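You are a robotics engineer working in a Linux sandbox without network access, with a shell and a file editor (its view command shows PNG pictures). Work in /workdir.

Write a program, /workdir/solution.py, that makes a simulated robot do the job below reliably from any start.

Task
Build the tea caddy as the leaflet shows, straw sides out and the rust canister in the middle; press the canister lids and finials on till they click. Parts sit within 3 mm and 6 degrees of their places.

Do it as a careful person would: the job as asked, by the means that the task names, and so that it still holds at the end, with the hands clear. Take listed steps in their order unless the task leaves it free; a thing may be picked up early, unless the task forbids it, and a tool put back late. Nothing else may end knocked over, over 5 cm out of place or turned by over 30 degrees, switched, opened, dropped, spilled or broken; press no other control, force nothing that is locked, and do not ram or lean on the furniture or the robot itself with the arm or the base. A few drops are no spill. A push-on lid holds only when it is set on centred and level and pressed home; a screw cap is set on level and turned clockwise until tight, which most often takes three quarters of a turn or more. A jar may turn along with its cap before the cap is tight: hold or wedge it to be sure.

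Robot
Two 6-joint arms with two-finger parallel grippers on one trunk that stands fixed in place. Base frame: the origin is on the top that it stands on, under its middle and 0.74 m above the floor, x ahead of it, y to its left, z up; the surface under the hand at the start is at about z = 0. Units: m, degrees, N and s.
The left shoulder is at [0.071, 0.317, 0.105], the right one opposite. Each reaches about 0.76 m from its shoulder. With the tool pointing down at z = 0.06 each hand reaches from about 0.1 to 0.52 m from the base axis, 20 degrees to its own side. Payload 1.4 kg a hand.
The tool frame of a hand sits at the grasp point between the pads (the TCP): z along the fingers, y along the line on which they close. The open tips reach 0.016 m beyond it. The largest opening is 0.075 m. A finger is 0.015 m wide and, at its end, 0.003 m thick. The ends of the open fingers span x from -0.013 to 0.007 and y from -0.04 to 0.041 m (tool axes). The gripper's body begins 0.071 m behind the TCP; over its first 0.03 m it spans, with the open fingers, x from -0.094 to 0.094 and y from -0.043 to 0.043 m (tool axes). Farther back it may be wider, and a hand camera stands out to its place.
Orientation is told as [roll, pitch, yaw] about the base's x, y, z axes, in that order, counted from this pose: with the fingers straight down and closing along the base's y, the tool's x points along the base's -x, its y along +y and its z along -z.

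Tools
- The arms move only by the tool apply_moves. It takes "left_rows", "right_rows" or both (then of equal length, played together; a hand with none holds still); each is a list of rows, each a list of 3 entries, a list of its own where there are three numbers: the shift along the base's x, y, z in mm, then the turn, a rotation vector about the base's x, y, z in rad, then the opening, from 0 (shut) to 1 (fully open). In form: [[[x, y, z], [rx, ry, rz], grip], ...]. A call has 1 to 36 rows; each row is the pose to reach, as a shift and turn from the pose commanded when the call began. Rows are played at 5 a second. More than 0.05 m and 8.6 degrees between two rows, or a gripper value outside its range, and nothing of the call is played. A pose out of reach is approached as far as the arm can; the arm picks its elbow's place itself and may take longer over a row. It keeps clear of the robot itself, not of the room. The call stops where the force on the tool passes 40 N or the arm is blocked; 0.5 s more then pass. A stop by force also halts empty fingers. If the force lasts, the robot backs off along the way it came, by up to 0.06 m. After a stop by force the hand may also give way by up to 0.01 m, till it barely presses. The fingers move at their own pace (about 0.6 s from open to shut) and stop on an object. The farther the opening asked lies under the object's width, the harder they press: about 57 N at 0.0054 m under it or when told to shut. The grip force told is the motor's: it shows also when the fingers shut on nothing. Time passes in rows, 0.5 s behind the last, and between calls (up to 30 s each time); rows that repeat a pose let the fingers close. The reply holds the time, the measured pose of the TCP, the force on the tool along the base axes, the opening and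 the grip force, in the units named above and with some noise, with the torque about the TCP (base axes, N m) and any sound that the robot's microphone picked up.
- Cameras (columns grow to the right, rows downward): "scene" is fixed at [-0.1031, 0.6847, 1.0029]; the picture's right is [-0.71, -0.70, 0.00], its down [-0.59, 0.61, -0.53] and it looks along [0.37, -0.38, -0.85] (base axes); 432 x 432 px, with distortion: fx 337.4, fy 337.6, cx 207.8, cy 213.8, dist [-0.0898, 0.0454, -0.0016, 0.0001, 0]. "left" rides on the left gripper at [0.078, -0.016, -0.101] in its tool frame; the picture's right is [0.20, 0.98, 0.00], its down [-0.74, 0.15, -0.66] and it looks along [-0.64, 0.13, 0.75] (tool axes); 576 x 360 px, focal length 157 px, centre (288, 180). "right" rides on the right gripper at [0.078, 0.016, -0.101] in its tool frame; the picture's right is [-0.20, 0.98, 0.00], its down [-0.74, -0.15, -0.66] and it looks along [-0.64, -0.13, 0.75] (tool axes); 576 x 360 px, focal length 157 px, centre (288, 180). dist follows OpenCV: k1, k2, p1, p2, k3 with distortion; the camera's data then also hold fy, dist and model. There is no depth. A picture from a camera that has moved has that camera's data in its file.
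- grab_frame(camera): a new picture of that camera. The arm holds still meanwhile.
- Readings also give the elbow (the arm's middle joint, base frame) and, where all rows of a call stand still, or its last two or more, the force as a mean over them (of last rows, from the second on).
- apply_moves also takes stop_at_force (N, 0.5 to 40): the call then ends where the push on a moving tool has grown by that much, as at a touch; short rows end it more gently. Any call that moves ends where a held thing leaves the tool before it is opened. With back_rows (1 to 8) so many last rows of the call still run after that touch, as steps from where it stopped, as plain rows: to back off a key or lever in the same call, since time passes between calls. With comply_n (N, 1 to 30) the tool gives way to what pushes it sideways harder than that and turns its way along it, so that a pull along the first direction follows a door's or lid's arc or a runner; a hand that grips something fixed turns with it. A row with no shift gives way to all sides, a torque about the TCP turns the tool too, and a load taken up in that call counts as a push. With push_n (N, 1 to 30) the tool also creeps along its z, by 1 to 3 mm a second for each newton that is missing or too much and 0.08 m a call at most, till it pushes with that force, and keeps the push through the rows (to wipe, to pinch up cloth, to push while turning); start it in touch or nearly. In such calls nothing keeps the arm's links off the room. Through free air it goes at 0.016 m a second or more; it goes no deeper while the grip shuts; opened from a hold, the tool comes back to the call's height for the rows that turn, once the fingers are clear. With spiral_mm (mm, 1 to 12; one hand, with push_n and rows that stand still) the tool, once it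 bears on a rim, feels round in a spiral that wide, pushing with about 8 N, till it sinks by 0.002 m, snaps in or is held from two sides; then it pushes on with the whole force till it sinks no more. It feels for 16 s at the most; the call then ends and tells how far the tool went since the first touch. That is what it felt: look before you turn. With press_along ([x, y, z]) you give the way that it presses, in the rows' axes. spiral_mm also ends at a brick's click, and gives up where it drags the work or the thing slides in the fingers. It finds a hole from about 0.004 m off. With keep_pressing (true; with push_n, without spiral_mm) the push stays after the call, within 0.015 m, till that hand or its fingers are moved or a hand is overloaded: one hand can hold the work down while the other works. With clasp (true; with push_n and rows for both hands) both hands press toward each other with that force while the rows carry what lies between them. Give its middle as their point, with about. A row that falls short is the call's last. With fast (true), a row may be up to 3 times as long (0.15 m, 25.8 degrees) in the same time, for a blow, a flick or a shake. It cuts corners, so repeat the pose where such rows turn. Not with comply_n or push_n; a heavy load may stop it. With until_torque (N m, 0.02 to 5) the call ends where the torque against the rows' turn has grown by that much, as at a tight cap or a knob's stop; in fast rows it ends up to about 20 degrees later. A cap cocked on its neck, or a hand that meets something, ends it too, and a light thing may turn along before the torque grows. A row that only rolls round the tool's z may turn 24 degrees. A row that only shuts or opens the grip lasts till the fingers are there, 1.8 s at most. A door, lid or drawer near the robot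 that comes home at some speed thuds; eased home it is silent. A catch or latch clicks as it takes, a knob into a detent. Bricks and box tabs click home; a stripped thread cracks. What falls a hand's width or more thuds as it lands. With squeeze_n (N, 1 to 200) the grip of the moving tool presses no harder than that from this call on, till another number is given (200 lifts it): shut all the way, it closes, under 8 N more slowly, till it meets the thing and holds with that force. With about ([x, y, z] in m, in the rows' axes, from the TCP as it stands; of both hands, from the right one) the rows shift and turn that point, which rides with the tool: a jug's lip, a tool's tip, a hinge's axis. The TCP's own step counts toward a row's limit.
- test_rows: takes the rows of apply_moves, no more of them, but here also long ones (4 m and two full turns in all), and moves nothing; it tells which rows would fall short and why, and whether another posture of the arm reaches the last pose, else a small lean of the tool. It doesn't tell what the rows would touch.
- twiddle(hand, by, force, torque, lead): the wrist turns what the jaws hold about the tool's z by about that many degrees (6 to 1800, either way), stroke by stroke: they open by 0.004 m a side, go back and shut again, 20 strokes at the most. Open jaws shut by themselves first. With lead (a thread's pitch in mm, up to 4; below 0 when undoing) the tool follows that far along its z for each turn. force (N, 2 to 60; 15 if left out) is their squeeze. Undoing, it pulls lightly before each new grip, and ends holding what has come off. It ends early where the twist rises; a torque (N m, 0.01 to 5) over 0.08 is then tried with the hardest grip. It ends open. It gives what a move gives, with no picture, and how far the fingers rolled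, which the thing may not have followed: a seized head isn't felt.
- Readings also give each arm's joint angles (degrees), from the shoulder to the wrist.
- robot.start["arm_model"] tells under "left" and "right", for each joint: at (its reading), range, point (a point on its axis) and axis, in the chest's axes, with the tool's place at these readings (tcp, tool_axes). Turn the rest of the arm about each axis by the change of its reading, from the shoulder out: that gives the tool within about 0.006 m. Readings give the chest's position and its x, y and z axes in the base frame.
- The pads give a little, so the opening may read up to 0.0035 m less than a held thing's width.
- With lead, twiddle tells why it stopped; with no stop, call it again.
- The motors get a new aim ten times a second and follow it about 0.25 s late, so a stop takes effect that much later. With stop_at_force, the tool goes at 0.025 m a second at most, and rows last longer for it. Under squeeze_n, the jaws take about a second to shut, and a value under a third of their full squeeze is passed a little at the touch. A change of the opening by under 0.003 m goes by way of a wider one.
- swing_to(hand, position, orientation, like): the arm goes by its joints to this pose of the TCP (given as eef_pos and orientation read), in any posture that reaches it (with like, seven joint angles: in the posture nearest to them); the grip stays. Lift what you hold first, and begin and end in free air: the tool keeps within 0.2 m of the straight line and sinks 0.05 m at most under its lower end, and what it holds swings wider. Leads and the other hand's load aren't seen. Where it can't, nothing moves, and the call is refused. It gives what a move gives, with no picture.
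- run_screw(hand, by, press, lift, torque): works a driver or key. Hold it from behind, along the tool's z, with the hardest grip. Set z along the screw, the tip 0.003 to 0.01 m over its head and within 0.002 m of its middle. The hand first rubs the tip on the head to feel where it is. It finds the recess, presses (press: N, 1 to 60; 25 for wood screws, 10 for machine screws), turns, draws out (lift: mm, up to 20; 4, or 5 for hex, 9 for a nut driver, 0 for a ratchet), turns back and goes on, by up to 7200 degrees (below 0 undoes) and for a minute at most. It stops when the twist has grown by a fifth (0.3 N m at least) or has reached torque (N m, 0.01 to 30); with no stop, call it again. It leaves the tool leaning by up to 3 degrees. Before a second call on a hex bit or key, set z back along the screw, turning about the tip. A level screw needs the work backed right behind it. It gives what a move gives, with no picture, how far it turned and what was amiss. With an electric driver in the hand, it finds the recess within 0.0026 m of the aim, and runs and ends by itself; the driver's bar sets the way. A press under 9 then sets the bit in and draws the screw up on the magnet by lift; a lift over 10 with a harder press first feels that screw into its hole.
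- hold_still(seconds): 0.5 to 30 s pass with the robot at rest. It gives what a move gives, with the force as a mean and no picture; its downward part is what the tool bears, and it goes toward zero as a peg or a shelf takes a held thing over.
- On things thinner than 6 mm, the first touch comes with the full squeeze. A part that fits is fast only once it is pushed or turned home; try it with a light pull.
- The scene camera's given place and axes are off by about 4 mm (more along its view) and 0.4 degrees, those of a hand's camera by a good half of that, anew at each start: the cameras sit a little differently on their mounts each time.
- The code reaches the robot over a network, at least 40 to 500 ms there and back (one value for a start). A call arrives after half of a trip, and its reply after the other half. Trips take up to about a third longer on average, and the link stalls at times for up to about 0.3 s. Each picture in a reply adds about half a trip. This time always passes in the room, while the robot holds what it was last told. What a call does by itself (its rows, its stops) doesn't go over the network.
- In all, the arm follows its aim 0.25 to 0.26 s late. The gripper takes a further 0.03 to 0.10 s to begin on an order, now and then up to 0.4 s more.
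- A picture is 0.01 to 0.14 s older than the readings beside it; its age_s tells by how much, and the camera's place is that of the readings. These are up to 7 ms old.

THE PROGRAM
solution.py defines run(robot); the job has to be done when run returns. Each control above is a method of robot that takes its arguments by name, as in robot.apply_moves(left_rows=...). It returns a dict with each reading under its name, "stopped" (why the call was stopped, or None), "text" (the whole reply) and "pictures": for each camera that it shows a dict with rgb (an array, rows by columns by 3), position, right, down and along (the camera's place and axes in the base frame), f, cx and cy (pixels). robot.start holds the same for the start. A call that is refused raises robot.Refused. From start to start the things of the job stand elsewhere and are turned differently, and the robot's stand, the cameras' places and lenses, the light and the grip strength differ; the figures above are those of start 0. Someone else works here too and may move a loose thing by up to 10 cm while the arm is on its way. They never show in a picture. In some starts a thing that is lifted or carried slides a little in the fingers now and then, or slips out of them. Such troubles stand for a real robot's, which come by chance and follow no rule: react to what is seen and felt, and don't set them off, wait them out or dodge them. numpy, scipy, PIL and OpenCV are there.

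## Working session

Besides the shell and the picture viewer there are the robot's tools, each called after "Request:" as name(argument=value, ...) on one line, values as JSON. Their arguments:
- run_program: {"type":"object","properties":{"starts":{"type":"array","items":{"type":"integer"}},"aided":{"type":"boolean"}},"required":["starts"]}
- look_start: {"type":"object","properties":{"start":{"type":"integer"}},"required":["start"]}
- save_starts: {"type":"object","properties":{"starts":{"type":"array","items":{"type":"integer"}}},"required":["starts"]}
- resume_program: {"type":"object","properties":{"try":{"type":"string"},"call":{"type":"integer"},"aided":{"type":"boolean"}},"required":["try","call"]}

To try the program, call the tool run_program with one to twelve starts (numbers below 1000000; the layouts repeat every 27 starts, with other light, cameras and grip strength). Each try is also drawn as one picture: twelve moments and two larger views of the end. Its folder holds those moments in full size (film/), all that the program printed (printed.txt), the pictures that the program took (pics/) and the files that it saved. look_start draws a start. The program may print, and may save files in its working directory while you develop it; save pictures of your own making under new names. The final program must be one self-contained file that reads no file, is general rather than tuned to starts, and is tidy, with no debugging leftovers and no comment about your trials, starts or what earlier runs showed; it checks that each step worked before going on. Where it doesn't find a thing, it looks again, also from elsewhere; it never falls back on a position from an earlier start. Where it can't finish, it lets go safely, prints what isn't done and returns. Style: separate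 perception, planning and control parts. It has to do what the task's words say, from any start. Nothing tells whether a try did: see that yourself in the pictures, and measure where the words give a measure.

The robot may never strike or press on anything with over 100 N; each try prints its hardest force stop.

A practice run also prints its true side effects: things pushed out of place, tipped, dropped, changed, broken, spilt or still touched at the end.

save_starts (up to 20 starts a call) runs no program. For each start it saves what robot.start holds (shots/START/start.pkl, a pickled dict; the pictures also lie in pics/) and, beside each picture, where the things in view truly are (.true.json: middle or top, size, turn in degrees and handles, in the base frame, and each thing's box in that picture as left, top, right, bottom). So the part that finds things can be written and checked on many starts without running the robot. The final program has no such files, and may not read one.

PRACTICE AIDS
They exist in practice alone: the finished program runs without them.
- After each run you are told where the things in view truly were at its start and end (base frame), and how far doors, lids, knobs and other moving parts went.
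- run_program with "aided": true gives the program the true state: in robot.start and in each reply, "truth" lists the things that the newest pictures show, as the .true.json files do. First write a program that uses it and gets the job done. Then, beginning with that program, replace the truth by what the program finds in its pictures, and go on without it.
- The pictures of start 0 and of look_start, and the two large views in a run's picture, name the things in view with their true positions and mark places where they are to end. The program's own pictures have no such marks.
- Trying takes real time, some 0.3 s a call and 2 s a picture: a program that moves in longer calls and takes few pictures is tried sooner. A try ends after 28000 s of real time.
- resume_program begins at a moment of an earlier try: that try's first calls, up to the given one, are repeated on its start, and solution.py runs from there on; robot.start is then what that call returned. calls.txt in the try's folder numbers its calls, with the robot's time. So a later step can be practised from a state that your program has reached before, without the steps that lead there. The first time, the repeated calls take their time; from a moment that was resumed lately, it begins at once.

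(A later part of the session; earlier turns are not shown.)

View /workdir/runs/036_start100/film.png

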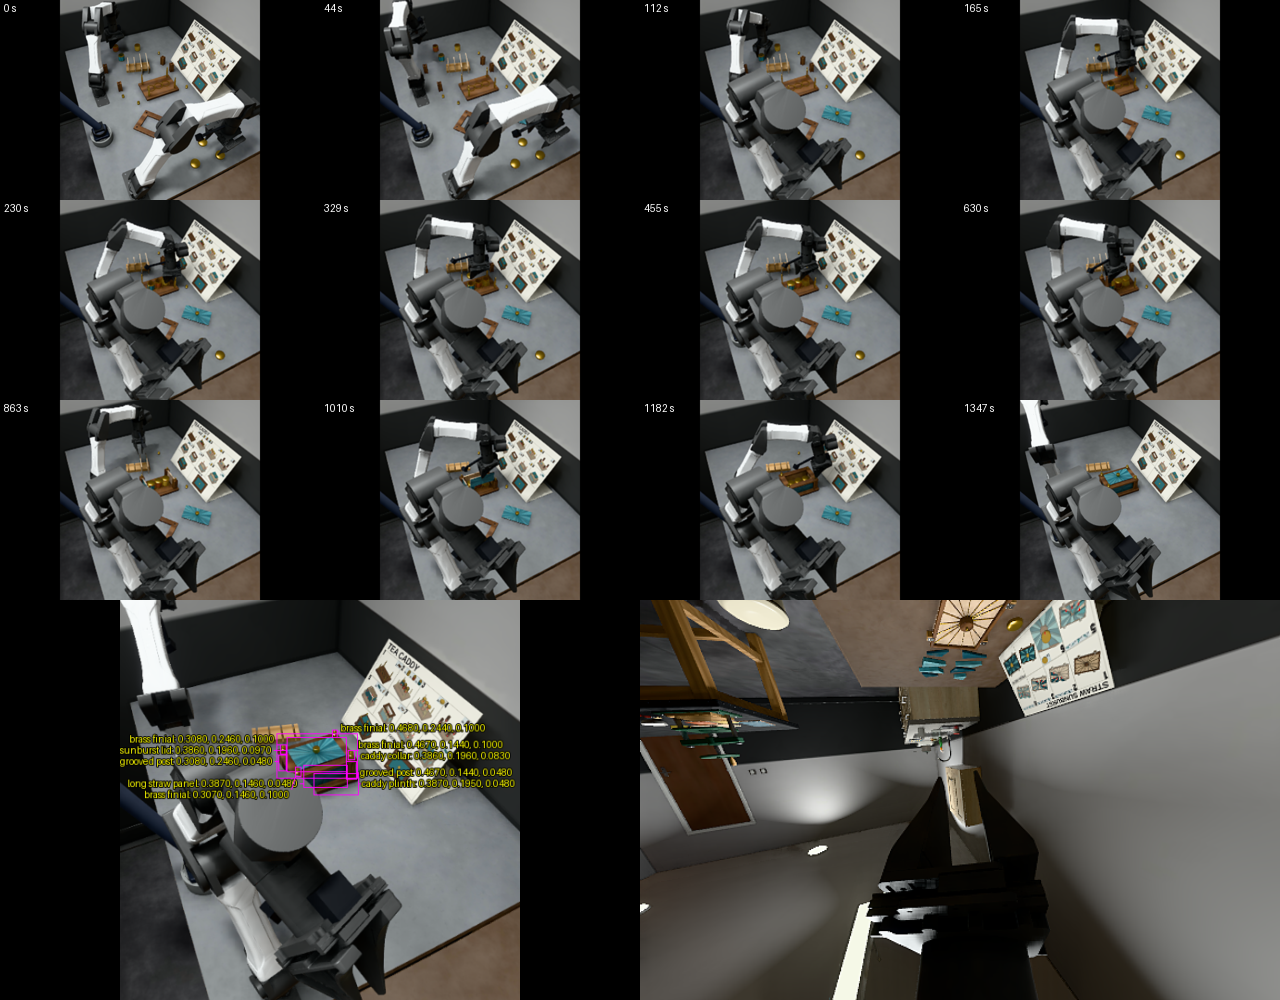

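```bash
cd /workdir; cat src/d_see.py src/f_find.py
```

```text
# =============================================================================
# Perception: pictures, and how well a shape's edges lie on them
# =============================================================================

def sample(image, pixels):
    flat = pixels.reshape(len(pixels), -1, 2).astype(np.float32)
    values = cv2.remap(image, flat[..., 0], flat[..., 1], cv2.INTER_LINEAR, borderMode=cv2.BORDER_REPLICATE)
    return values.reshape(pixels.shape[:-1] + image.shape[2:])


def tint_of(rgb):
    """Red against blue and green against both, whatever the brightness; and the brightness, weighed less."""
    red, green, blue = np.moveaxis(rgb, -1, 0)
    warm, leafy, total = red - blue, 2 * green - red - blue, red + green + blue + 12
    scale = np.hypot(warm, leafy) + 0.25 * total
    return np.stack([warm / scale, leafy / scale, 0.2 * np.log(total)], -1)


class Picture:
    """A hand camera's picture, balanced so that the table is grey, with that hand's reading."""

    def __init__(self, shot, hand):
        self.hand, self.reading, self.agreement = hand, hand.reading, 0
        self.focal, self.middle = shot["f"], np.array([shot["cx"], shot["cy"]]) - 0.5
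        rgb = shot["rgb"].astype(np.float32)
        pixels = rgb[::4, ::4].reshape(-1, 3)
        shares = pixels / (pixels.sum(1, keepdims=True) + 1e-6)
        shares = shares[(pixels.sum(1) > 150) & (pixels.max(1) < 235)]
        grey = np.median(shares, axis=0) if hand.grey is None else hand.grey
        for width in (0.09, 0.05, 0.025, 0.015):
            close = shares[np.linalg.norm(shares - grey, axis=1) < width]
            grey = np.median(close, axis=0) if len(close) > 300 else grey
        image = rgb / (3 * grey).astype(np.float32)
        self.grey, self.image = grey, np.where(rgb > 250, image.max(-1, keepdims=True), image)
        self.tint = tint_of(self.image)
        self.extent = np.array(rgb.shape[1::-1])

    def project(self, points):
        return points[..., :2] / np.maximum(points[..., 2:], 1e-3) * self.focal + self.middle

    def rays(self, pixels):
        return unit(np.concatenate([(pixels - self.middle) / self.focal, np.ones(pixels.shape[:-1] + (1,))], -1))

    def shows(self, points, border=3):
        pixels = self.project(points)
        return (points[..., 2] > 0.02) & (pixels > border).all(-1) & (pixels < self.extent - 1 - border).all(-1)

    def owners(self, placed, stride):
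        """For every so manyth pixel, which of the (pose, shape) pairs the camera should see there; -1 for none."""
        grid = np.stack(np.meshgrid(*(np.arange(0, n, stride) for n in self.extent)), -1)
        rays = self.rays(grid).reshape(-1, 3) @ self.camera[:3, :3].T
        return cast(self.camera[:3, 3], rays, placed)[3].reshape(grid.shape[:2])

    def repeats(self, earlier, region):
        """Whether the pattern inside a region lies just where it lay in an earlier picture."""
        rows, columns = np.nonzero(cv2.erode(region.astype(np.uint8), np.ones((5, 5)), borderValue=0))
        old, new = (np.dstack(np.gradient(cv2.GaussianBlur(p.tint, (0, 0), 1.2), axis=(0, 1))) for p in (earlier, self))
        still, *shifted = (unit(old[rows, columns].ravel()) @ unit(new[rows + i, columns + j].ravel())
                           for i, j in itertools.product((0, -2, 2), repeat=2))
        return still > max(0.5, max(shifted) + 0.06)

    def likeness(self, stuffs):
        """How much each pixel looks like one of these stuffs, from 0 to 1."""
        depth = np.linalg.norm(self.tint[..., :2], axis=-1)
        if PAPER in stuffs:
            light = self.image.mean(-1)
            table = np.median(light[(depth < 0.1) & (light > 70)])
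            ridges = cv2.morphologyEx(light, cv2.MORPH_TOPHAT, np.ones((7, 7))) * (light > 0.8 * table) * (depth < 0.4)
            return np.clip(np.maximum((light - table) / (min(1.6 * table, 245) - table) * 3 - 1.5, 5 * ridges / table - 0.5), 0, 1)
        nearest = (self.tint[..., :2] @ unit(TINTS[list(stuffs), :2]).T.astype(np.float32)).max(-1) / (depth + 1e-6)
        return np.clip((depth - 0.12) / 0.1, 0, 1) * np.clip((nearest - 0.88) / 0.08, 0, 1)


class Outline:
    """Points on the edges of one thing that a camera should see, with the stuff on either side."""
    NOISE = 0.4

    def __init__(self, picture, camera, placed, index, spacing=2.5):
        pose, shape = placed[index]
        view = inverse(camera) @ pose
        eye = inverse(view)[:3, 3]
        edges = [(*edge, np.full(len(edge[0]), number)) for number, solid in enumerate(shape.solids) if solid.traced
                 for edge in solid.edges(eye, spacing * max(size(solid.centre - eye), 0.1) / picture.focal)]
        points, tangents, solids = (np.concatenate(column) for column in zip(*edges))
        spots = apply(view, points)
        pixels = picture.project(spots)
        runs = picture.project(apply(view, points + 1e-4 * tangents)) - pixels
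        keep = picture.shows(spots) & (np.linalg.norm(runs, axis=1) * spots[:, 2] > 2.5e-5 * picture.focal)
        points, solids, spots, pixels, runs = (a[keep] for a in (points, solids, spots, pixels, runs))
        normals = unit(runs[:, ::-1] * (-1, 1))
        rays = picture.rays(np.concatenate([pixels + k * normals for k in (0, -0.8, 0.8)])) @ camera[:3, :3].T
        depth, stuff, facing, owner = (a.reshape(3, len(points), *a.shape[1:]) for a in cast(camera[:3, 3], rays, placed))
        reach, own = np.linalg.norm(spots, axis=1), owner[1:] == index
        keep = (depth[0] > reach - 1.2 * MM) & own.any(0) & (own | (depth[1:] > reach - 2 * MM)).all(0)
        keep &= (stuff[1] != stuff[2]) | ((facing[1] * facing[2]).sum(1) < 0.7) | (abs(depth[1] - depth[2]) > 6 * MM)
        self.picture, self.points, self.normals, self.solids = picture, points[keep], normals[keep], solids[keep]
        self.stuffs, self.outward = stuff[1:, keep], (own[0] * 1.0 - own[1])[keep]
        self.change = TINTS[self.stuffs[1]] - TINTS[self.stuffs[0]]
        self.bold = np.linalg.norm(self.change, axis=1) > 0.15

    def __len__(self):
        return len(self.points)

    def slopes(self, view):
        """How far each point moves across its edge, in pixels, for a step in the thing's own axes."""
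        spots = apply(view, self.points)
        pull = np.c_[self.normals, -(self.normals * spots[:, :2]).sum(1) / spots[:, 2]]
        pull = pull * (self.picture.focal / spots[:, 2:]) @ view[:3, :3]
        return np.c_[pull, np.cross(self.points, pull)]

    def match(self, view, reach):
        """Looks across each edge for a step of the right colours: how far off it lies, and how clear it is."""
        picture, normals = self.picture, self.normals[:, None]
        span = np.ceil(np.max(reach)) + 2.5
        offsets = np.arange(-span, span + 0.1, 0.5)
        line = picture.project(apply(view, self.points))[:, None] + offsets[:, None] * normals
        colours = sum(sample(picture.image, line + k * normals[..., ::-1] * (1, -1)) for k in (-1, 0, 1)) / 3
        steps = colours[:, 2:] - colours[:, :-2]
        strength = np.sqrt(steps.mean(-1) ** 2 + 3 * steps.var(-1))
        before, here, after, offsets = strength[:, 2:-4], strength[:, 3:-3], strength[:, 4:-2], offsets[4:-4]
        tints = tint_of(colours)
        change, wanted = tints[:, 8:] - tints[:, :-8], self.change[:, None]
        fits = np.where(self.bold[:, None],
                        np.clip(2 * (change * wanted).sum(-1) / ((wanted ** 2).sum(-1) + 1e-6), 0, 1),
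                        0.7 * np.clip(1.3 - 3 * np.linalg.norm(change[..., :2], axis=-1), 0, 1))
        far = offsets / np.reshape(reach, (-1, 1))
        score = (here >= before) * (here > after) * here / (here + 8) * fits * np.exp(-far ** 2 / 2) * (abs(far) < 1.2)
        best = np.arange(len(score)), score.argmax(1)
        a, b, c = before[best], here[best], after[best]
        clear = score[best] * (score[best] > 0.12)
        return (offsets[best[1]] + 0.25 * (a - c) / np.minimum(a - 2 * b + c, -1e-6)) * (clear > 0), clear

    def contrast(self, views, width):
        """For many views at once: how well the colours on both sides of the edges agree, from 0 to about 1."""
        chosen = np.flatnonzero(self.bold)
        chosen = chosen[::1 + len(chosen) // 120]
        spots = self.points[chosen] @ views[:, :3, :3].transpose(0, 2, 1) + views[:, None, :3, 3]
        pixels, side, wanted = self.picture.project(spots), width * self.normals[chosen], self.change[chosen]
        change = sample(self.picture.tint, pixels + side) - sample(self.picture.tint, pixels - side)
        square = (wanted ** 2).sum(1)
        astray = abs(change[..., 0] * wanted[:, 1] - change[..., 1] * wanted[:, 0]) / square
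        return (np.clip((change * wanted).sum(-1) / square, -0.5, 0.8) - np.clip(astray - 0.2, 0, 0.4)).mean(1) / 0.8

    def blur(self, view, doubt):
        """How far off, in pixels, the edges may be for this covariance of the thing's pose."""
        slopes = self.slopes(view)
        return float(np.sqrt(np.percentile((slopes @ doubt * slopes).sum(1), 80)))

    def fit(self, view, doubt, step, reaches, glare):
        """Draws the outline onto the picture, where the thing may look larger or smaller by `glare` pixels all round.

        Gives the step, the information gained and the share of edges met.
        """
        for reach in reaches:
            now = view @ stepped(step)
            offsets, clear = self.match(now, reach)
            slopes = np.c_[self.slopes(now), self.outward]
            misses, offsets = offsets, offsets + slopes[:, :6] @ step
            for tolerance in (reach, 0.5 * reach, 0.3 * reach):
                weights = clear / (1 + (misses / tolerance) ** 2) / (self.NOISE ** 2 * (1 + len(self) / 40))
                normal, pull = slopes.T @ (slopes * weights[:, None]), slopes.T @ (weights * offsets)
                swell = normal[6] / (normal[6, 6] + glare ** -2)
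                information = (normal - np.outer(swell, normal[6]))[:6, :6]
                step = doubt @ np.linalg.solve(information @ doubt + np.eye(6), (pull - swell * pull[6])[:6])
                grown = pull[6] / (normal[6, 6] + glare ** -2) - swell[:6] @ step
                misses = offsets - slopes @ np.r_[step, grown]
        return step, information, float(((clear > 0.15) & (abs(misses) < 0.9))[self.bold].mean())


def covariance(pose, spread, axes=None):
    """The covariance, in a pose's own axes, of these deviations along other axes (else the base's, at the pose)."""
    slopes = np.linalg.solve(in_axes(pose), in_axes(upright(*pose[:3, 3]) if axes is None else axes))
    return slopes @ np.diag(spread ** 2) @ slopes.T


def stepped(steps):
    """The poses that steps in a thing's own axes lead to."""
    steps = np.asarray(steps)
    poses = np.zeros(steps.shape[:-1] + (4, 4))
    poses[..., :3, :3] = Rotation.from_rotvec(steps[..., 3:]).as_matrix()
    poses[..., :3, 3], poses[..., 3, 3] = steps[..., :3], 1
    return poses


def grope(sights, doubt, blur, count=500):
    """Searches, by narrowing random draws, for the step that lays (outline, view) pairs best on their pictures."""
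    draws = np.random.default_rng(0)
    root, best, spread = np.linalg.cholesky(doubt), np.zeros(6), 1.3 * np.eye(6)
    for width in np.geomspace(np.clip(blur / 2, 2, 7), 1.5, 4):
        tries = best + np.vstack([np.zeros(6), draws.normal(size=(count, 6)) @ spread.T])
        poses = stepped(tries @ root.T)
        scores = np.average([outline.contrast(view @ poses, width) for outline, view in sights], axis=0,
                            weights=[np.sqrt(outline.bold.sum()) for outline, _ in sights])
        order = np.argsort(0.002 * (tries ** 2).sum(1) - scores)
        best, around = tries[order[0]], tries[order[1:20]] - tries[order[0]]
        spread, count = np.linalg.cholesky(around.T @ around / 25 + 1e-6 * np.eye(6)), 250
    return root @ best, float(scores[order[0]])


# =============================================================================
# Perception: finding things whose place is not known
# =============================================================================

class Search:
    """Looks for shapes in pictures, on this side of the walls, leaving out the pixels that known things account for."""

    def __init__(self, pictures, known=(), walls=(), low=(-0.05, -0.45), high=(0.85, 0.9)):
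        self.walls, self.low, self.span = walls, np.array(low), np.subtract(high, low)
        self.placed, self.views, self.doubtful = [], [], []
        for picture in pictures:
            grid = np.stack(np.meshgrid(*(np.arange(0.5, n, 2) for n in picture.extent)), -1)
            rays = picture.rays(grid).reshape(-1, 3) @ picture.camera[:3, :3].T
            self.views.append((picture, rays, (picture.image.sum(-1) > 43).astype(np.float32)))
            self.mask(self.views[-1], picture.own)
        self.account_for([(thing.pose, thing.shape) for thing in known])

    @staticmethod
    def mask(view, placed):
        picture, rays, free = view
        hidden = (cast(picture.camera[:3, 3], rays, placed)[3] >= 0).reshape(picture.extent[::-1] // 2).astype(np.uint8)
        hidden = cv2.resize(hidden, tuple(picture.extent), interpolation=cv2.INTER_NEAREST)
        free[cv2.dilate(hidden, np.ones((3, 3))) > 0] = 0

    def account_for(self, placed):
        self.placed += placed
        for view in self.views:
            self.mask(view, placed)

    def plan(self, images, height, cell):
        """What the pictures agree on in a level plane, seen from above."""
        total, weight, cells = 0, 0, np.ceil(self.span / cell).astype(int)
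        x, y = np.meshgrid(*(low + cell * np.arange(n, dtype=np.float32) for low, n in zip(self.low, cells)))
        plane = np.array([[cell, 0, self.low[0]], [0, cell, self.low[1]], [0, 0, height], [0, 0, 1]])
        for (picture, _, free), image in zip(self.views, images):
            lens = np.array([[picture.focal, 0, picture.middle[0]], [0, picture.focal, picture.middle[1]], [0, 0, 1]])
            warped = cv2.warpPerspective(np.dstack([image * free, free]), lens @ inverse(picture.camera)[:3] @ plane,
                                         tuple(cells), flags=cv2.INTER_LINEAR | cv2.WARP_INVERSE_MAP)
            offsets = [np.float32(c - eye) for c, eye in zip((x, y, height), picture.camera[:3, 3])]
            ahead = sum(offset * float(axis) for offset, axis in zip(offsets, picture.camera[:3, 2]))
            near = (ahead > 0.02) * 0.09 / np.maximum(sum(offset ** 2 for offset in offsets), 0.04)
            total, weight = total + near * warped[..., 0], weight + near * warped[..., 1]
        return (total / (weight + 0.1)).astype(np.float32)

    def guesses(self, shape, rest, count, floor=0.0):
        """The poses where the shape's cross-sections best match what is seen, with their scores."""
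        cell = max(0.0025, shape.radius / 40)
        images = [picture.likeness(rest.stuffs or {solid.stuff for solid in shape.solids}) for picture, _, _ in self.views]
        plans = [self.plan(images, floor + level, cell) for level in rest.levels]
        reach = int((shape.radius + size(apply(rest.pose, shape.centre)[:2])) / cell + 5)
        grid = np.stack(np.meshgrid(*[np.arange(-reach, reach + 1) * cell] * 2), -1)
        scores = np.zeros((len(rest.yaws), *plans[0].shape), np.float32)
        for score, yaw in zip(scores, rest.yaws):
            for level, plan in zip(rest.levels, plans):
                local = apply(inverse(upright(yaw=yaw) @ rest.pose), np.dstack([grid, np.full(grid.shape[:2], level)]))
                distance = np.min([solid.distance(local) for solid in shape.solids], 0) / cell
                inside, around = distance < 0.45, (distance > 1.6) & (distance < 4.4)
                kernel = (inside / inside.sum() - around / around.sum()) / len(plans)
                score += cv2.filter2D(plan, -1, kernel.astype(np.float32), borderType=cv2.BORDER_CONSTANT)
        best, yaws, found = scores.max(0), scores.argmax(0), []
        places = self.low + cell * np.dstack(np.indices(best.shape)[::-1])
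        for wall, _ in self.walls:
            best[(places - wall[:2, 3]) @ wall[:2, 0] > 0] = 0
        while len(found) < count and best.max() > 0.1:
            row, column = np.unravel_index(best.argmax(), best.shape)
            found.append((float(best.max()), upright(*places[row, column], floor, rest.yaws[yaws[row, column]]) @ rest.pose))
            cv2.circle(best, (int(column), int(row)), int(np.clip(0.6 * shape.radius, 0.012, 0.04) / cell), 0, -1)
        return found

    def test(self, shape, pose, spread):
        """Settles a guess on the nearest pictures. Gives how well its edges show there, and the better pose."""
        sights = []
        for picture, _, _ in sorted(self.views, key=lambda view: size(view[0].camera[:3, 3] - pose[:3, 3])):
            view = inverse(picture.camera) @ pose
            spot = apply(view, shape.centre)
            if len(sights) < 5 and picture.shows(spot, -0.9 * shape.radius / size(spot) * picture.focal):
                outline = Outline(picture, picture.camera, [(pose, shape)] + self.placed + picture.own, 0)
                sights += [(outline, view)] if outline.bold.sum() >= 8 else []
        if len(sights) < min(2, len(self.views)):
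            return 0.0, pose
        doubt = covariance(pose, spread)
        step, score = grope(sights, doubt, max(outline.blur(view, doubt) for outline, view in sights), 300)
        return score, pose @ stepped(step)

    def candidates(self, kind, rests, count, floor=0.0):
        """Tested guesses for a kind of thing, as (score, kind, pose). It is less likely to have fallen over than to stand."""
        found, radius = [], kind.shape.radius
        for rest in rests:
            twist = min(np.diff(rest.yaws)[0] / DEG, 0.4 / radius) if len(rest.yaws) > 1 else 0.1
            for _, guess in self.guesses(kind.shape, rest, count, floor):
                score, pose = self.test(kind.shape, guess, spreads(radius / MM / 25 + 2.5, 0.5, 0.3, twist))
                found.append((score - 0.15 * (rest is not kind.rests[0]), kind, pose))
        return found

    def share_out(self, wanted):
        """Finds the wanted kinds (one entry for each thing), which compete for what is seen. Gives (kind, pose) pairs."""
        wanted, found = list(wanted), []
        for least, fallen, spare in ((0.62, False, 3), (0.55, True, 5), (0.42, True, 10)):
            tested = [candidate for kind in dict.fromkeys(wanted) for candidate in
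                      self.candidates(kind, kind.rests if fallen else kind.rests[:1], wanted.count(kind) + spare)]
            self.tested = tested
            self.doubtful = []
            for score, kind, pose in sorted(tested, key=lambda candidate: -candidate[0]):
                if kind in wanted and not overlaps(pose, kind.shape, self.placed):
                    if score < least * kind.clarity:
                        self.doubtful.append(pose[:2, 3])
                        continue
                    wanted.remove(kind)
                    found.append((kind, pose))
                    self.scores = getattr(self, "scores", []) + [score]
                    self.account_for([(pose, kind.shape)])
        return found


def piled(root, pile):
    """A kind for a thing with others riding on it. Whoever moved it is taken to have turned it by less than a right angle."""
    yaws = yaw_of(root.pose) / DEG + np.arange(-80, 81, 5)
    shape = as_one([(inverse(root.pose) @ thing.pose, thing.shape) for thing in pile])
    rests = [Rest([15], yaws)] + [Rest([63], yaws, stuffs={PAPER})] * (root.kind is RACKS)
    return Kind(root.kind.name, shape, rests[::-1], clarity=0.7)


def share_seen(pictures, things, thing, part, stuff):
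    """What share of the part of a thing that should be of one stuff has the hue of another."""
    points, found = apply(thing.pose, thing.shape.balls[:, :3]), []
    for picture in pictures:
        eye, spots = picture.camera[:3, 3], apply(inverse(picture.camera), points)
        _, stuffs, _, owner = cast(eye, unit(points - eye), [(other.pose, other.shape) for other in things] + picture.own)
        chosen = picture.shows(spots) & (stuffs == part) & (owner == things.index(thing))
        tints = sample(picture.tint, picture.project(spots))[chosen, :2]
        found += list(tints @ unit(TINTS[stuff, :2]) > 0.94 * np.hypot(np.linalg.norm(tints, axis=1), 0.04))
    return sum(found) / (len(found) + 20)


def room_around(pose, shape, placed):
    """The least distance between a shape and others."""
    points, least = apply(pose, shape.balls[:, :3]), 1.0
    for other_pose, other in placed:
        if size(apply(pose, shape.centre) - apply(other_pose, other.centre)) < shape.radius + other.radius + 0.06:
            local = apply(inverse(other_pose), points)
            least = min(least, *((solid.distance(local) - shape.balls[:, 3]).min() for solid in other.hull))
    return least


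def overlaps(pose, shape, placed):
    return room_around(pose, shape, placed) < -8 * MM


def wall_beyond(pictures, start):
    """Follows the table along the x axis of a pose to where it turns dark. Gives the pose there, or None."""
    steps = np.arange(0, 0.6, 0.005)
    points, total, count = apply(start, [[(x, y, 0) for y in np.linspace(-0.1, 0.1, 9)] for x in steps]), 0, 0
    for picture in pictures:
        spots = apply(inverse(picture.camera), points)
        rays = unit(points - picture.camera[:3, 3]).reshape(-1, 3)
        free = picture.shows(spots) & (cast(picture.camera[:3, 3], rays, picture.own)[3] < 0).reshape(len(steps), -1)
        total, count = total + (free * sample(picture.image, picture.project(spots)).mean(-1)).sum(1), count + free.sum(1)
    light = total / np.maximum(count, 1)
    lit = np.flatnonzero(light > 0.6 * np.percentile(light, 90))
    if len(lit) and (count[lit[-1]:] > 0).sum() > 8:
        return start @ upright(steps[lit[-1]])
    return None
```

```bash
cd /workdir; cat src/e_scene.py
```

```text
# =============================================================================
# Perception: where everything is, as one Kalman filter over the things and the arms' errors
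# =============================================================================

def spreads(level, height, tilt, yaw):
    """Standard deviations of a pose, given in mm and degrees."""
    return np.array([level * MM, level * MM, height * MM, tilt * DEG, tilt * DEG, yaw * DEG])


def in_grip(forward, across, downward, pivoting, twisting):
    """Standard deviations of a held thing's pose in its hand's `hanging` axes; it pivots about the line between the pads."""
    return np.array([forward * MM, across * MM, downward * MM, twisting * DEG, pivoting * DEG, twisting * DEG])


ON_TABLE = spreads(3, 0.05, 0.03, 2)
IN_RACK = spreads(0.7, 0.2, 0.5, 0.5)


class Thing:
    """A shape with a place: on the table, on another thing or in a hand."""

    def __init__(self, kind=None, local=np.eye(4), parent=None):
        self.kind, self.shape, self.local, self.parent = kind, kind and kind.shape, local, parent
        self.slot, self.seen, self.showing, self.quality, self.surprise, self.width = None, None, 0, 0.0, 0.0, 0.0

    @property
    def pose(self):
        return self.parent.pose @ self.local if self.parent else self.local

    @property
    def held(self):
        return isinstance(self.parent, Hand)

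    @property
    def lies(self):
        return abs(self.pose[2, 2]) < 0.5

    @property
    def edge_on(self):
        """Whether a held thing is so thin that its hand's camera sees too little of it to tell how it has slid."""
        return self.width < 0.006

    @property
    def root(self):
        """The thing at the bottom of the pile that this one is part of."""
        return self.parent.root if isinstance(self.parent, Thing) else self

    def sway(self, count):
        """How the filter's errors move this thing, told about the origin."""
        slopes = self.parent.sway(count) if self.parent else np.zeros((6, count))
        if self.slot:
            slopes[:, self.slot] += in_axes(self.pose)
        return slopes

    def correct(self, step):
        self.local = self.local @ stepped(step)


class Hand:
    """Where a hand truly is: its reading, put right for the joints' offsets, sag and play and for the base's lean."""
    OFFSET, SAG, PLAY, BASE, STRAY = (slice(6 * i, 6 * i + 6) for i in range(5))
    MASSES = 1.3, 1.0, 0.45, 0.4, 0.7
    STRAY_SPREAD = spreads(0.6, 0.6, 0.13, 0.15)

    def __init__(self, start, side):
        self.side, self.chain, self.slot, self.grey = side, Chain(start, side), None, None
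        self.values, self.refused, self.probe = np.zeros(30), [], None
        self.values[self.SAG] = np.array([0, 0.04, 0.06, 0.27, 0.55, 0.3]) * DEG
        self.values[self.PLAY] = np.array([-0.1, 0, 0, 0, -0.02, -0.04]) * DEG
        self.spread = np.r_[np.array([1, 1.2, 1.2, 2.5, 2.5, 2.5]) * DEG, np.array([0.01, 0.03, 0.06, 0.15, 0.3, 0.4]) * DEG,
                            np.full(6, 0.05 * DEG), spreads(4, 3, 0.8, 0.3), self.STRAY_SPREAD]
        self.reading, self.gripper = (self.chain.rest, np.zeros(6), OPEN), Thing(parent=self)
        self.take(self.read(start))
        shot = start["pictures"][side]
        lens = frame(Rotation.from_matrix(np.transpose([shot["right"], shot["down"], shot["along"]])).as_matrix(),
                     shot["position"])
        self.camera = Thing(None, inverse(self.told) @ lens, self)
        self.nominal, self.grey = (self.values.copy(), self.camera.local), Picture(shot, self).grey

    def forget(self):
        """Goes back to the robot's own model."""
        self.values, self.camera.local = self.nominal[0].copy(), self.nominal[1]
        self.correct(0)

    def read(self, reply):
        """The joint angles, the side of its play that each joint lies on, and the opening."""
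        turned = Rotation.from_euler("xyz", reply[self.side + "_orientation"], degrees=True).as_matrix()
        angles = self.chain.solve(frame(turned @ FINGERS_DOWN, reply[self.side + "_eef_pos"]))[0][0]
        sides = np.clip(self.reading[1] + (angles - self.reading[0]) / (0.2 * DEG), -1, 1)
        return angles, sides, reply[self.side + "_gripper_width"]

    def take(self, reading):
        self.reading = reading
        self.angles, self.sides, self.width = reading
        self.gripper.shape = gripper(self.width / MM)
        self.told, self.load = self.chain.forward(self.angles)[0][0], self.loads(self.angles)[0]
        self.correct(0)

    def loads(self, angles):
        """The torque of gravity on each joint."""
        tools, points, axes = self.chain.forward(angles)
        centres = np.concatenate([(points[:, 1:5] + points[:, 2:6]) / 2, (tools @ (0.008, 0, -0.09, 1))[:, None, :3]], 1)
        moments = np.cross(centres[:, None] - points[:, :, None], np.outer(self.MASSES, (0, 0, -9.8)))
        return (np.einsum("njmk,njk->njm", moments, axes) * np.triu(np.ones((6, 5)), -1)).sum(2)

    def bias(self, load):
        return self.values[self.OFFSET] + self.values[self.SAG] * load + self.values[self.PLAY] * self.sides

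    def angles_for(self, poses):
        """The readings at which the hand truly has these poses, and how far they keep from the joints' ends."""
        poses = np.reshape(poses, (-1, 4, 4)).copy()
        poses[:, :3, :3] = turn(-self.values[self.STRAY][3:]) @ poses[:, :3, :3]
        poses[:, :3, 3] -= self.values[self.STRAY][:3]
        angles, margin = self.chain.solve(inverse(self.base) @ poses)
        angles = angles - self.bias(self.loads(angles))
        return angles, np.minimum(margin, self.chain.slack(angles))

    def poses_at(self, angles):
        """The true poses of the tool and places of the joints at these readings."""
        angles = np.atleast_2d(angles)
        tools, points, _ = self.chain.forward(angles + self.bias(self.loads(angles)))
        tools = self.base @ tools
        tools[:, :3, 3] += self.values[self.STRAY][:3]
        return tools, apply(self.base, points)

    def correct(self, step):
        self.values = self.values + step
        self.base = nudged(upright(*self.chain.foot), self.values[self.BASE]) @ upright(*-self.chain.foot)
        tool, points, axes = (a[0] for a in self.chain.forward(self.angles + self.bias(self.load)))
        self.pose = nudged(self.base @ tool, self.values[self.STRAY])
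        points, axes = apply(self.base, points), axes @ self.base[:3, :3].T
        screws = np.vstack([np.cross(points, axes).T, axes.T])
        self.slopes = np.hstack([screws, screws * self.load, screws * self.sides,
                                 pivot(np.r_[self.chain.foot, 0]), pivot(self.pose[:3, 3])])

    @property
    def hanging(self):
        """Axes between the pads, with y along their line and z as near to downward as may be."""
        across = self.pose[:3, 1]
        forward = unit(np.cross(across, (0, 0, -1)))
        return frame(np.transpose([forward, across, np.cross(forward, across)]), apply(self.pose, (0, 0, 0.006)))

    def sway(self, count):
        slopes = np.zeros((6, count))
        slopes[:, self.slot] = self.slopes
        return slopes


def agreement(things):
    """How much of these things the last picture showed where it was expected, less how much it did not."""
    return sum(thing.showing * (1 if thing.seen else -1) for thing in things if thing.seen is not None)


class Scene:
    def __init__(self, start):
        self.doubt, self.members, self.things, self.walls, self.stands = np.zeros((0, 0)), [], [], [], []
        self.hands = {side: Hand(start, side) for side in ("left", "right")}
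        self.trunk = [(np.eye(4), MAST)] + [(upright(*hand.chain.foot), FOOT) for hand in self.hands.values()]
        self.distrust_hands()

    def distrust_hands(self):
        for hand in self.hands.values():
            self.restart(hand, np.diag(hand.spread ** 2))
            self.restart(hand.camera, np.diag(spreads(2, 2, 0.3, 0.3) ** 2))

    def restart(self, member, doubt):
        """Forgets what is known of a member's error, and gives it this covariance."""
        if member.slot is None:
            member.slot = slice(len(self.doubt), len(self.doubt) + len(doubt))
            self.doubt = np.pad(self.doubt, (0, len(doubt)))
            self.members.append(member)
        self.doubt[member.slot], self.doubt[:, member.slot] = 0, 0
        self.doubt[member.slot, member.slot] = doubt

    def put(self, thing, pose, spread, parent=None, axes=None):
        """Takes the thing to be at this pose, with these deviations along the given axes, and to ride on parent."""
        thing.parent, thing.local = parent, inverse(parent.pose) @ pose if parent else pose
        self.restart(thing, covariance(pose, spread, axes))
        if thing not in self.things:
            self.things.append(thing)
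        return thing

    def loosen(self, thing, spread, axes=None):
        """Allows for a thing having shifted, or a hand having strayed, by about this much."""
        slot = slice(thing.slot.stop - 6, thing.slot.stop)
        self.doubt[slot, slot] += covariance(thing.pose, spread, axes)

    def follow(self, hand, reading):
        """Takes a hand's new reading. The error that its model leaves fades as the joints turn."""
        moved = size(reading[0] - hand.angles)
        kept = np.exp(-(moved + min(20 * moved, 0.03)) / 0.5)
        stray = np.arange(len(self.doubt))[hand.slot][hand.STRAY]
        self.doubt[stray] *= kept
        self.doubt[:, stray] *= kept
        self.doubt[stray, stray] += (1 - kept ** 2) * hand.STRAY_SPREAD ** 2
        hand.values[hand.STRAY] *= kept
        hand.take(reading)

    def riding_on(self, root):
        return [thing for thing in self.things if thing.root is root]

    def missed(self, root):
        """Whether most of what the last picture should have shown of a pile was not there."""
        return agreement(self.riding_on(root)) < 0

    def gone(self, picture, root):
        """Whether a pile was missed, and bare table or nothing like it shows in its place."""
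        pile, bodies = self.riding_on(root), self.bodies(picture)
        covered = np.isin(picture.owners([(b.pose, b.shape) for b in bodies], 3), [bodies.index(thing) for thing in pile])
        bare = np.linalg.norm(picture.tint[::3, ::3, :2], axis=-1)[covered] < 0.1
        trace("bare %.3f best %.2f" % (bare.mean(), max(thing.quality for thing in pile if thing.seen is not None)))
        return bare.sum() > 0.04 * len(bare) or all(thing.quality < 0.2 for thing in pile if thing.seen is not None)

    def bodies(self, picture):
        return self.things + [picture.hand.gripper]

    def outline(self, picture, thing):
        bodies = self.bodies(picture)
        return Outline(picture, picture.hand.camera.pose, [(b.pose, b.shape) for b in bodies], bodies.index(thing))

    def observe(self, picture, things=None):
        """Fits things to a picture, the largest first, and notes in each thing's `seen` whether it was there."""
        self.follow(picture.hand, picture.reading)
        lens = inverse(picture.hand.camera.pose)
        spots = {thing: apply(lens @ thing.pose, thing.shape.centre) for thing in things or self.things
                 if thing.kind is not LEAFLETS}
        for thing in sorted(spots, key=lambda t: -t.shape.radius / size(spots[t])):
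            large = thing.shape.radius / size(spots[thing]) * picture.focal
            thing.seen = self.fit(picture, thing) if large > 4 and picture.shows(spots[thing], -large) else None
        picture.agreement = agreement(spots)
        self.locate(picture)

    def review(self, pictures, things=None):
        """Fits things to earlier pictures."""
        readings = {hand: hand.reading for hand in self.hands.values()}
        for picture in pictures:
            if things is None:
                self.observe(picture, [picture.hand.gripper])
            self.observe(picture, things)
        for picture in pictures:
            self.locate(picture)
        for hand, reading in readings.items():
            self.follow(hand, reading)

    def locate(self, picture):
        """Notes in a picture where its camera and its own gripper were."""
        self.follow(picture.hand, picture.reading)
        picture.camera = picture.hand.camera.pose
        picture.own = [(body.pose, body.shape) for body in self.bodies(picture) if body.parent is picture.hand]

    def retry(self, picture, thing, loose, spread, axes=None):
        """Fits a thing that was missed once more, supposing that `loose` has shifted. Only a plainly better fit counts."""
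        doubt, quality = self.doubt.copy(), thing.quality
        self.loosen(loose, spread, axes)
        if self.fit(picture, thing, max(0.5 * thing.kind.clarity, quality + 0.12)):
            thing.seen = True
        else:
            self.doubt, thing.quality = doubt, quality
        return thing.seen

    def fit(self, picture, thing, least=0.38):
        """Whether the thing is about where it is thought to be; None if too little of it is in view."""
        camera, count = picture.hand.camera, len(self.doubt)
        outline, view = self.outline(picture, thing), inverse(camera.pose) @ thing.pose
        thing.showing = outline.bold.sum()
        if thing.showing < 8:
            return None
        slopes = np.linalg.solve(in_axes(thing.pose), thing.sway(count) - camera.sway(count))
        linked = self.doubt @ slopes.T
        doubt = slopes @ linked + 1e-12 * np.eye(6)
        step, blur = np.zeros(6), outline.blur(view, doubt)
        if blur > 2.5:
            step = grope([(outline, view)], doubt, blur)[0]
            bodies, shift = self.bodies(picture), thing.pose @ stepped(step) @ inverse(thing.pose)
            placed = [(shift @ body.pose if body is thing or not (body.held or thing.held) else body.pose, body.shape)
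                      for body in bodies]
            outline = Outline(picture, camera.pose, placed, bodies.index(thing))
            if outline.bold.sum() < 8:
                return None
        reaches = np.minimum((4, 3, 2, 1.5), max(1.5, 1 + 2.5 * blur))
        step, information, share = outline.fit(view, doubt, step, reaches, 1.0 if thing.held else 0.2)
        pull, contrast = np.linalg.solve(doubt, step), outline.contrast((view @ stepped(step))[None], 2)[0]
        thing.quality, thing.surprise = (share + contrast) / 2, step @ pull
        thing.last = dict(share=share, contrast=contrast, chi=step @ pull, blur=blur, n=int(outline.bold.sum()))
        if share < 0.45 or thing.quality < least or thing.surprise > 40 or (blur > 2.5 and contrast < 0.3):
            return False
        self.doubt -= linked @ np.linalg.solve(information @ doubt + np.eye(6), information @ linked.T)
        self.doubt = (self.doubt + self.doubt.T) / 2
        errors = linked @ pull
        for member in self.members:
            member.correct(errors[member.slot])
        return True
```

```bash
cd /workdir; cat src/j_hands.py
```

```text
# =============================================================================
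# Control: taking parts and setting them down
# =============================================================================

PARKED = np.array([(swing, lift, elbow, 82, 90, 0) for lift, elbow in ((-25, 60), (10, 48)) for swing in (-70, -40, -120, -10)]) * DEG


class Builder:
    """Takes parts, sets them down and presses them home, looking before and after each."""

    def __init__(self, robot):
        self.scene = Scene(robot.start)
        self.arms = {side: Arm(robot, self.scene, side) for side in self.scene.hands}

    def look(self, arm):
        """Takes a picture and fits the scene to it. A held thing whose pattern has moved may have slid in the fingers."""
        scene, picture = self.scene, arm.look()
        scene.locate(picture)
        slid = arm.load and not arm.load.edge_on and not picture.repeats(arm.snapshot, picture.owners(picture.own, 1) == 0)
        if slid:
            scene.loosen(arm.load, in_grip(0.15, 0, 0.8, 0.8, 0.15), arm.hand.hanging)
        if not arm.load:
            scene.observe(picture, [arm.hand.gripper])
        scene.observe(picture)
        if slid and arm.load.seen and arm.load.surprise > 6:
            scene.loosen(arm.load, in_grip(0.4, 0, 3, 3, 0.3), arm.hand.hanging)
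            scene.fit(picture, arm.load, arm.load.quality - 0.03)
            trace("slid far")
        if not slid or arm.load.seen is not False:
            arm.snapshot = picture
        picture.slid = slid
        return picture

    def confirm(self, arm, thing):
        """Looks whether a thing, and what the hand holds, are about where they are thought to be."""
        scene, picture, root = self.scene, self.look(arm), thing.root
        for spread in (in_grip(0.5, 0.1, 4, 4, 0.3), in_grip(3, 0.1, 10, 15, 1)):
            if arm.snapshot is not picture:
                if scene.retry(picture, arm.load, arm.load, spread, arm.hand.hanging):
                    arm.snapshot = picture
                trace("slipped? %s" % arm.load.seen)
        if root is arm.load:
            return
        pile = scene.riding_on(root)
        for loose, spread in ((root, spreads(3, 0, 0, 1.5)), (root, spreads(10, 0, 0, 5)), (arm.hand, spreads(3, 3, 1, 1))):
            if scene.missed(root):
                plainest = max((thing for thing in pile if thing.seen is False), key=lambda thing: thing.showing)
                if scene.retry(picture, plainest, loose, spread):
                    scene.observe(picture, pile)
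                trace("shifted? %s %s" % (root.kind.name, not scene.missed(root)))
        if scene.missed(root) and scene.gone(picture, root):
            raise Lost(root)

    def park(self, arm, extra=()):
        """Draws an arm up and swings it aside, as far as the room allows."""
        for posture in PARKED[np.argsort(-np.minimum(arm.room(extra).clearance(PARKED), 0.028), kind="stable")]:
            with contextlib.suppress(Trouble):
                return size(arm.hand.angles - posture) < 0.2 or arm.travel(posture)

    def make_way(self, arm, *tools):
        """Parks the other arm clear of where this one is, and of where it will be with its tool at or above these poses."""
        postures = [arm.room().lofted(arm.hand.angles_for(tool)[0][0], tool[2, 3] + more) for tool in tools for more in (0, 0.11)]
        for other in self.arms.values():
            if other is not arm and not other.load:
                self.park(other, [piece for angles in [arm.hand.angles, *postures] for piece in body_of(arm.hand, angles)])

    def take(self, move):
        arm, thing, grip, width = self.arms[move.side], move.thing, move.grip, move.width
        hand, stood = arm.hand, thing.pose

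        def tool(height):
            return withdrawn(off_the_table(thing.pose @ grip), height, stood)

        self.make_way(arm, tool(0))
        arm.reach(tool(Options.RISE), 0.125)
        arm.grip(width + 2 * Options.BERTH)
        self.confirm(arm, thing)
        trace("above", self, arm, thing, hand.pose)
        arm.reach(tool(Options.RISE))
        self.confirm(arm, thing)
        trace("take", self, arm, thing, tool(Options.RISE))
        arm.settle(tool(Options.RISE), 2 * MM)
        arm.slide(tool(0.002))
        self.confirm(arm, thing)
        trace("take0", self, arm, thing, tool(0))
        arm.settle(tool(0), 1.1 * MM)
        arm.grip(width + 2 * Options.GAP)
        arm.settle(tool(0), 1.1 * MM, tries=2)
        if size(gap(hand.pose, tool(0))[:3]) > 8 * MM:
            raise Trouble("the " + arm.side + " hand cannot get at the " + thing.kind.name)
        arm.grip(0)
        trace("gripped", self, arm, thing, tool(0))
        if not max(width - 5 * MM, 0.4 * width) < hand.width < width + 2 * MM:
            arm.grip(width + 2 * Options.BERTH)
            raise Lost(thing if thing.seen is False and not self.scene.missed(thing.root) else thing.root)
        local = inverse(hand.pose) @ thing.pose
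        across = local[:3, :3] @ grip[:3, 1]
        local = nudged(local @ grip, np.r_[0, 0, 0, np.cross(across, (0, 1, 0))])
        local[1, 3] = 0
        self.scene.put(thing, hand.pose @ local @ inverse(grip), in_grip(0.5, 0.2, 0.4, 0.7, 0.4), hand, hand.hanging)
        arm.load, thing.width = thing, width
        arm.slide(raised(hand.pose, 0.006), 0.003, free=False)
        arm.slide(withdrawn(hand.pose, 0.02, stood), 0.006)
        if stood[2, 3] > 0.01:  # From the plinth it must come straight up, past the rods.
            arm.lift(0.06)
        self.look(arm)
        trace("lifted", self, arm, thing, hand.pose)

    def set_down(self, arm, seat):
        """Puts the held thing on a seat, lets go, and notes whether it sits there."""
        fitting = Fitting(self, arm, seat)
        if not (fitting.attempt(6) or fitting.attempt(14)):
            raise Trouble("the " + seat.kind.name + " does not go in")
        thing = seat.part = self.release(arm, seat.base, seat.deep)
        place = seat.pose @ fitting.spin
        miss = gap(place, thing.pose)
        trace("off seat", self, arm, thing, miss)
        seat.done = seat.clicks or (miss[2] if seat.deep else size(miss[:3])) < 3 * MM
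        if not seat.on:
            self.scene.put(thing, nudged(place, miss * (1, 1, 0, 0, 0, 1)), ON_TABLE)
        elif seat.done:
            play = spreads(1, 0, 0, 10)
            self.scene.put(thing, nudged(place, np.clip(miss, -play, play)), spreads(0.35, 0.15, 0.25, 1), seat.base)

    def release(self, arm, base=None, guided=False):
        """Opens the fingers, draws them off and looks where the thing is. A guided thing cannot have moved sideways."""
        thing = arm.let_go()
        arm.open_around(thing.width)
        self.scene.put(thing, thing.pose, spreads(0.6, 1, 1, 1.5) if base else spreads(1, 1, 1, 1.5), base)
        trace("opened", self, arm, thing, arm.hand.pose)
        top = (apply(thing.pose, thing.shape.balls[:, :3])[:, 2] + thing.shape.balls[:, 3]).max()
        arm.lift(max(top + 0.022 - arm.hand.pose[2, 3], 0.03))
        picture = self.look(arm)
        if thing.seen is False:
            self.scene.retry(picture, thing, thing, spreads(0.3, 6, 1, 1) if guided else spreads(3, 6, 4, 4))
        trace("left", self, arm, thing, arm.hand.pose)
        return thing


class Fitting:
    """Brings a held part down onto its seat. Where it snags, it is lifted, looked at and tried a little aside."""

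    def __init__(self, builder, arm, seat):
        self.builder, self.scene, self.arm, self.seat, self.part, self.spin = builder, builder.scene, arm, seat, arm.load, None

    def goal(self, height):
        return self.seat.entry if height > 0.03 else self.seat.pose

    def tool(self, height, peck=(0, 0, 0)):
        """The pose of the tool with the part at this height over its seat, shifted and turned by the peck."""
        return raised(self.goal(height) @ upright(*peck[:2], 0, peck[2]) @ self.spin, height) @ inverse(self.part.local)

    @property
    def height(self):
        return self.part.pose[2, 3] - (self.seat.pose @ self.spin)[2, 3]

    def check(self):
        self.builder.confirm(self.arm, self.seat.base or self.part)

    def press(self, force):
        self.arm.press(force, apply(self.part.pose, self.part.shape.centre))
        trace("press %d" % force, self.builder, self.arm, self.part, self.tool(0))

    def approach(self):
        for _ in range(3):
            self.spin = best_spin(self.scene, self.part, self.seat)
            if self.spin is None:
                raise Trouble("the " + self.part.kind.name + " is held so that it cannot be put in")
            meant = self.tool(0)
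            self.builder.make_way(self.arm, meant)
            self.arm.reach(self.tool(self.seat.hover), meant[2, 3] - self.seat.pose[2, 3] + (0.11 if self.seat.on else 0.06))
            self.check()
            trace("above", self.builder, self.arm, self.part, self.arm.hand.pose)
            if size(gap(meant, self.tool(0)) * (1, 1, 1, 0.2, 0.2, 0.2)) < 0.01:
                break
        self.arm.reach(self.tool(self.seat.hover))

    def twist(self):
        """Turns a round part by one step, since it may fit better in another turn."""
        turns = self.part.kind.turns
        costs = Options.to_set(self.scene, self.seat, [self.part], self.part).costs[self.arm.side][:, 0]
        now = abs(turns - self.spin).sum((1, 2)).argmin()
        step = min((now - 1, (now + 1) % len(turns)), key=costs.__getitem__)
        if np.isfinite(costs[step]):
            self.spin = turns[step]

    def attempt(self, tries):
        """Comes from well above and makes at most so many tries at each catch. Tells whether the part went home."""
        self.approach()
        self.arm.clicked, droop = False, self.arm.droop
        for catch in self.seat.catches:
            pecks = [Pecks(self.part.kind.feet) for _ in range(1 + self.part.kind.round)]
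            for count, peck in enumerate(itertools.cycle(pecks)):
                if self.enter(catch, peck.best(), count > 0):
                    break
                self.arm.droop = droop
                if count + 1 == tries:
                    self.arm.lift(self.seat.hover + 0.01 - self.height)
                    return False
                miss = inverse(self.goal(catch)) @ self.part.pose @ inverse(self.spin)
                peck.failed((*miss[:2, 3], yaw_of(miss)))
                if self.part.kind.round:
                    self.twist()
        if not self.seat.on:
            self.arm.slide(self.tool(0.003), 0.005)
            self.arm.slide(self.tool(-0.001), 0.002, free=False)
        self.press(0.5)
        if self.height > 2.5 * MM:  # It has come to rest early, so it has slid down in the fingers.
            trace("slid down %.1f" % (self.height / MM))
            hand = self.arm.hand
            self.scene.put(self.part, raised(self.part.pose, -self.height), in_grip(1, 0.2, 2, 2, 0.4), hand, hand.hanging)
        self.builder.look(self.arm)
        trace("seated", self.builder, self.arm, self.part, self.tool(0))
        return True

    def enter(self, catch, peck, again):
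        """One try at passing a catch; after the last catch, at going home."""
        arm, free = self.arm, catch == self.seat.catches[0]
        if again:
            self.scene.loosen(self.seat.base.root, spreads(0.3, 0, 0, 0.2))
            arm.slide(raised(arm.hand.pose, catch + 0.003 - self.height), 0.003, free=False)
        if again or free:
            arm.slide(self.tool(catch + 0.004, peck), 0.004, free)
            self.check()
            trace("entry", self.builder, arm, self.part, self.tool(catch + 0.004, peck))
        feet = apply(self.part.local @ inverse(self.spin), self.part.kind.feet)
        arm.settle(self.tool(catch + 0.003, peck), 0.8 * MM, feet, 4 if free else 1, free)
        trace("entry2", self.builder, arm, self.part, self.tool(catch + 0.003, peck))
        passed = max(catch - 0.0025, catch / 2)
        arm.slide(self.tool(catch - 0.006, peck), 0.002, free=False)
        trace("down %.1f" % (catch / MM), self.builder, arm, self.part, self.tool(catch))
        if self.height > passed and not arm.clicked:
            self.press(3)
        if self.height > passed and not arm.clicked:
            self.builder.look(arm)
            trace("stuck", self.builder, arm, self.part, self.tool(catch))
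            return False
        return catch > self.seat.catches[-1] or self.go_home()

    def go_home(self):
        arm, seat = self.arm, self.seat
        if self.height > 0.006:
            arm.slide(self.tool(0.003), 0.004, free=False)
            trace("down 3", self.builder, arm, self.part, self.tool(0))
        if self.height > 0.001 and not arm.clicked:
            arm.slide(self.tool(-0.002), 0.002, free=False)
            trace("down -2", self.builder, arm, self.part, self.tool(0))
        for force in (4, 8, 13, 19) if seat.clicks else (3, 6):
            if not arm.clicked and (seat.clicks or self.height > 1.5 * MM):
                self.press(force)
                self.scene.loosen(seat.base.root, spreads(0.3, 0, 0, 0.2))
        if seat.clicks and not arm.clicked:
            self.press(0)
        return arm.clicked if seat.clicks else self.height < max(2.5 * MM, 0.22 * seat.catches[-1])
```

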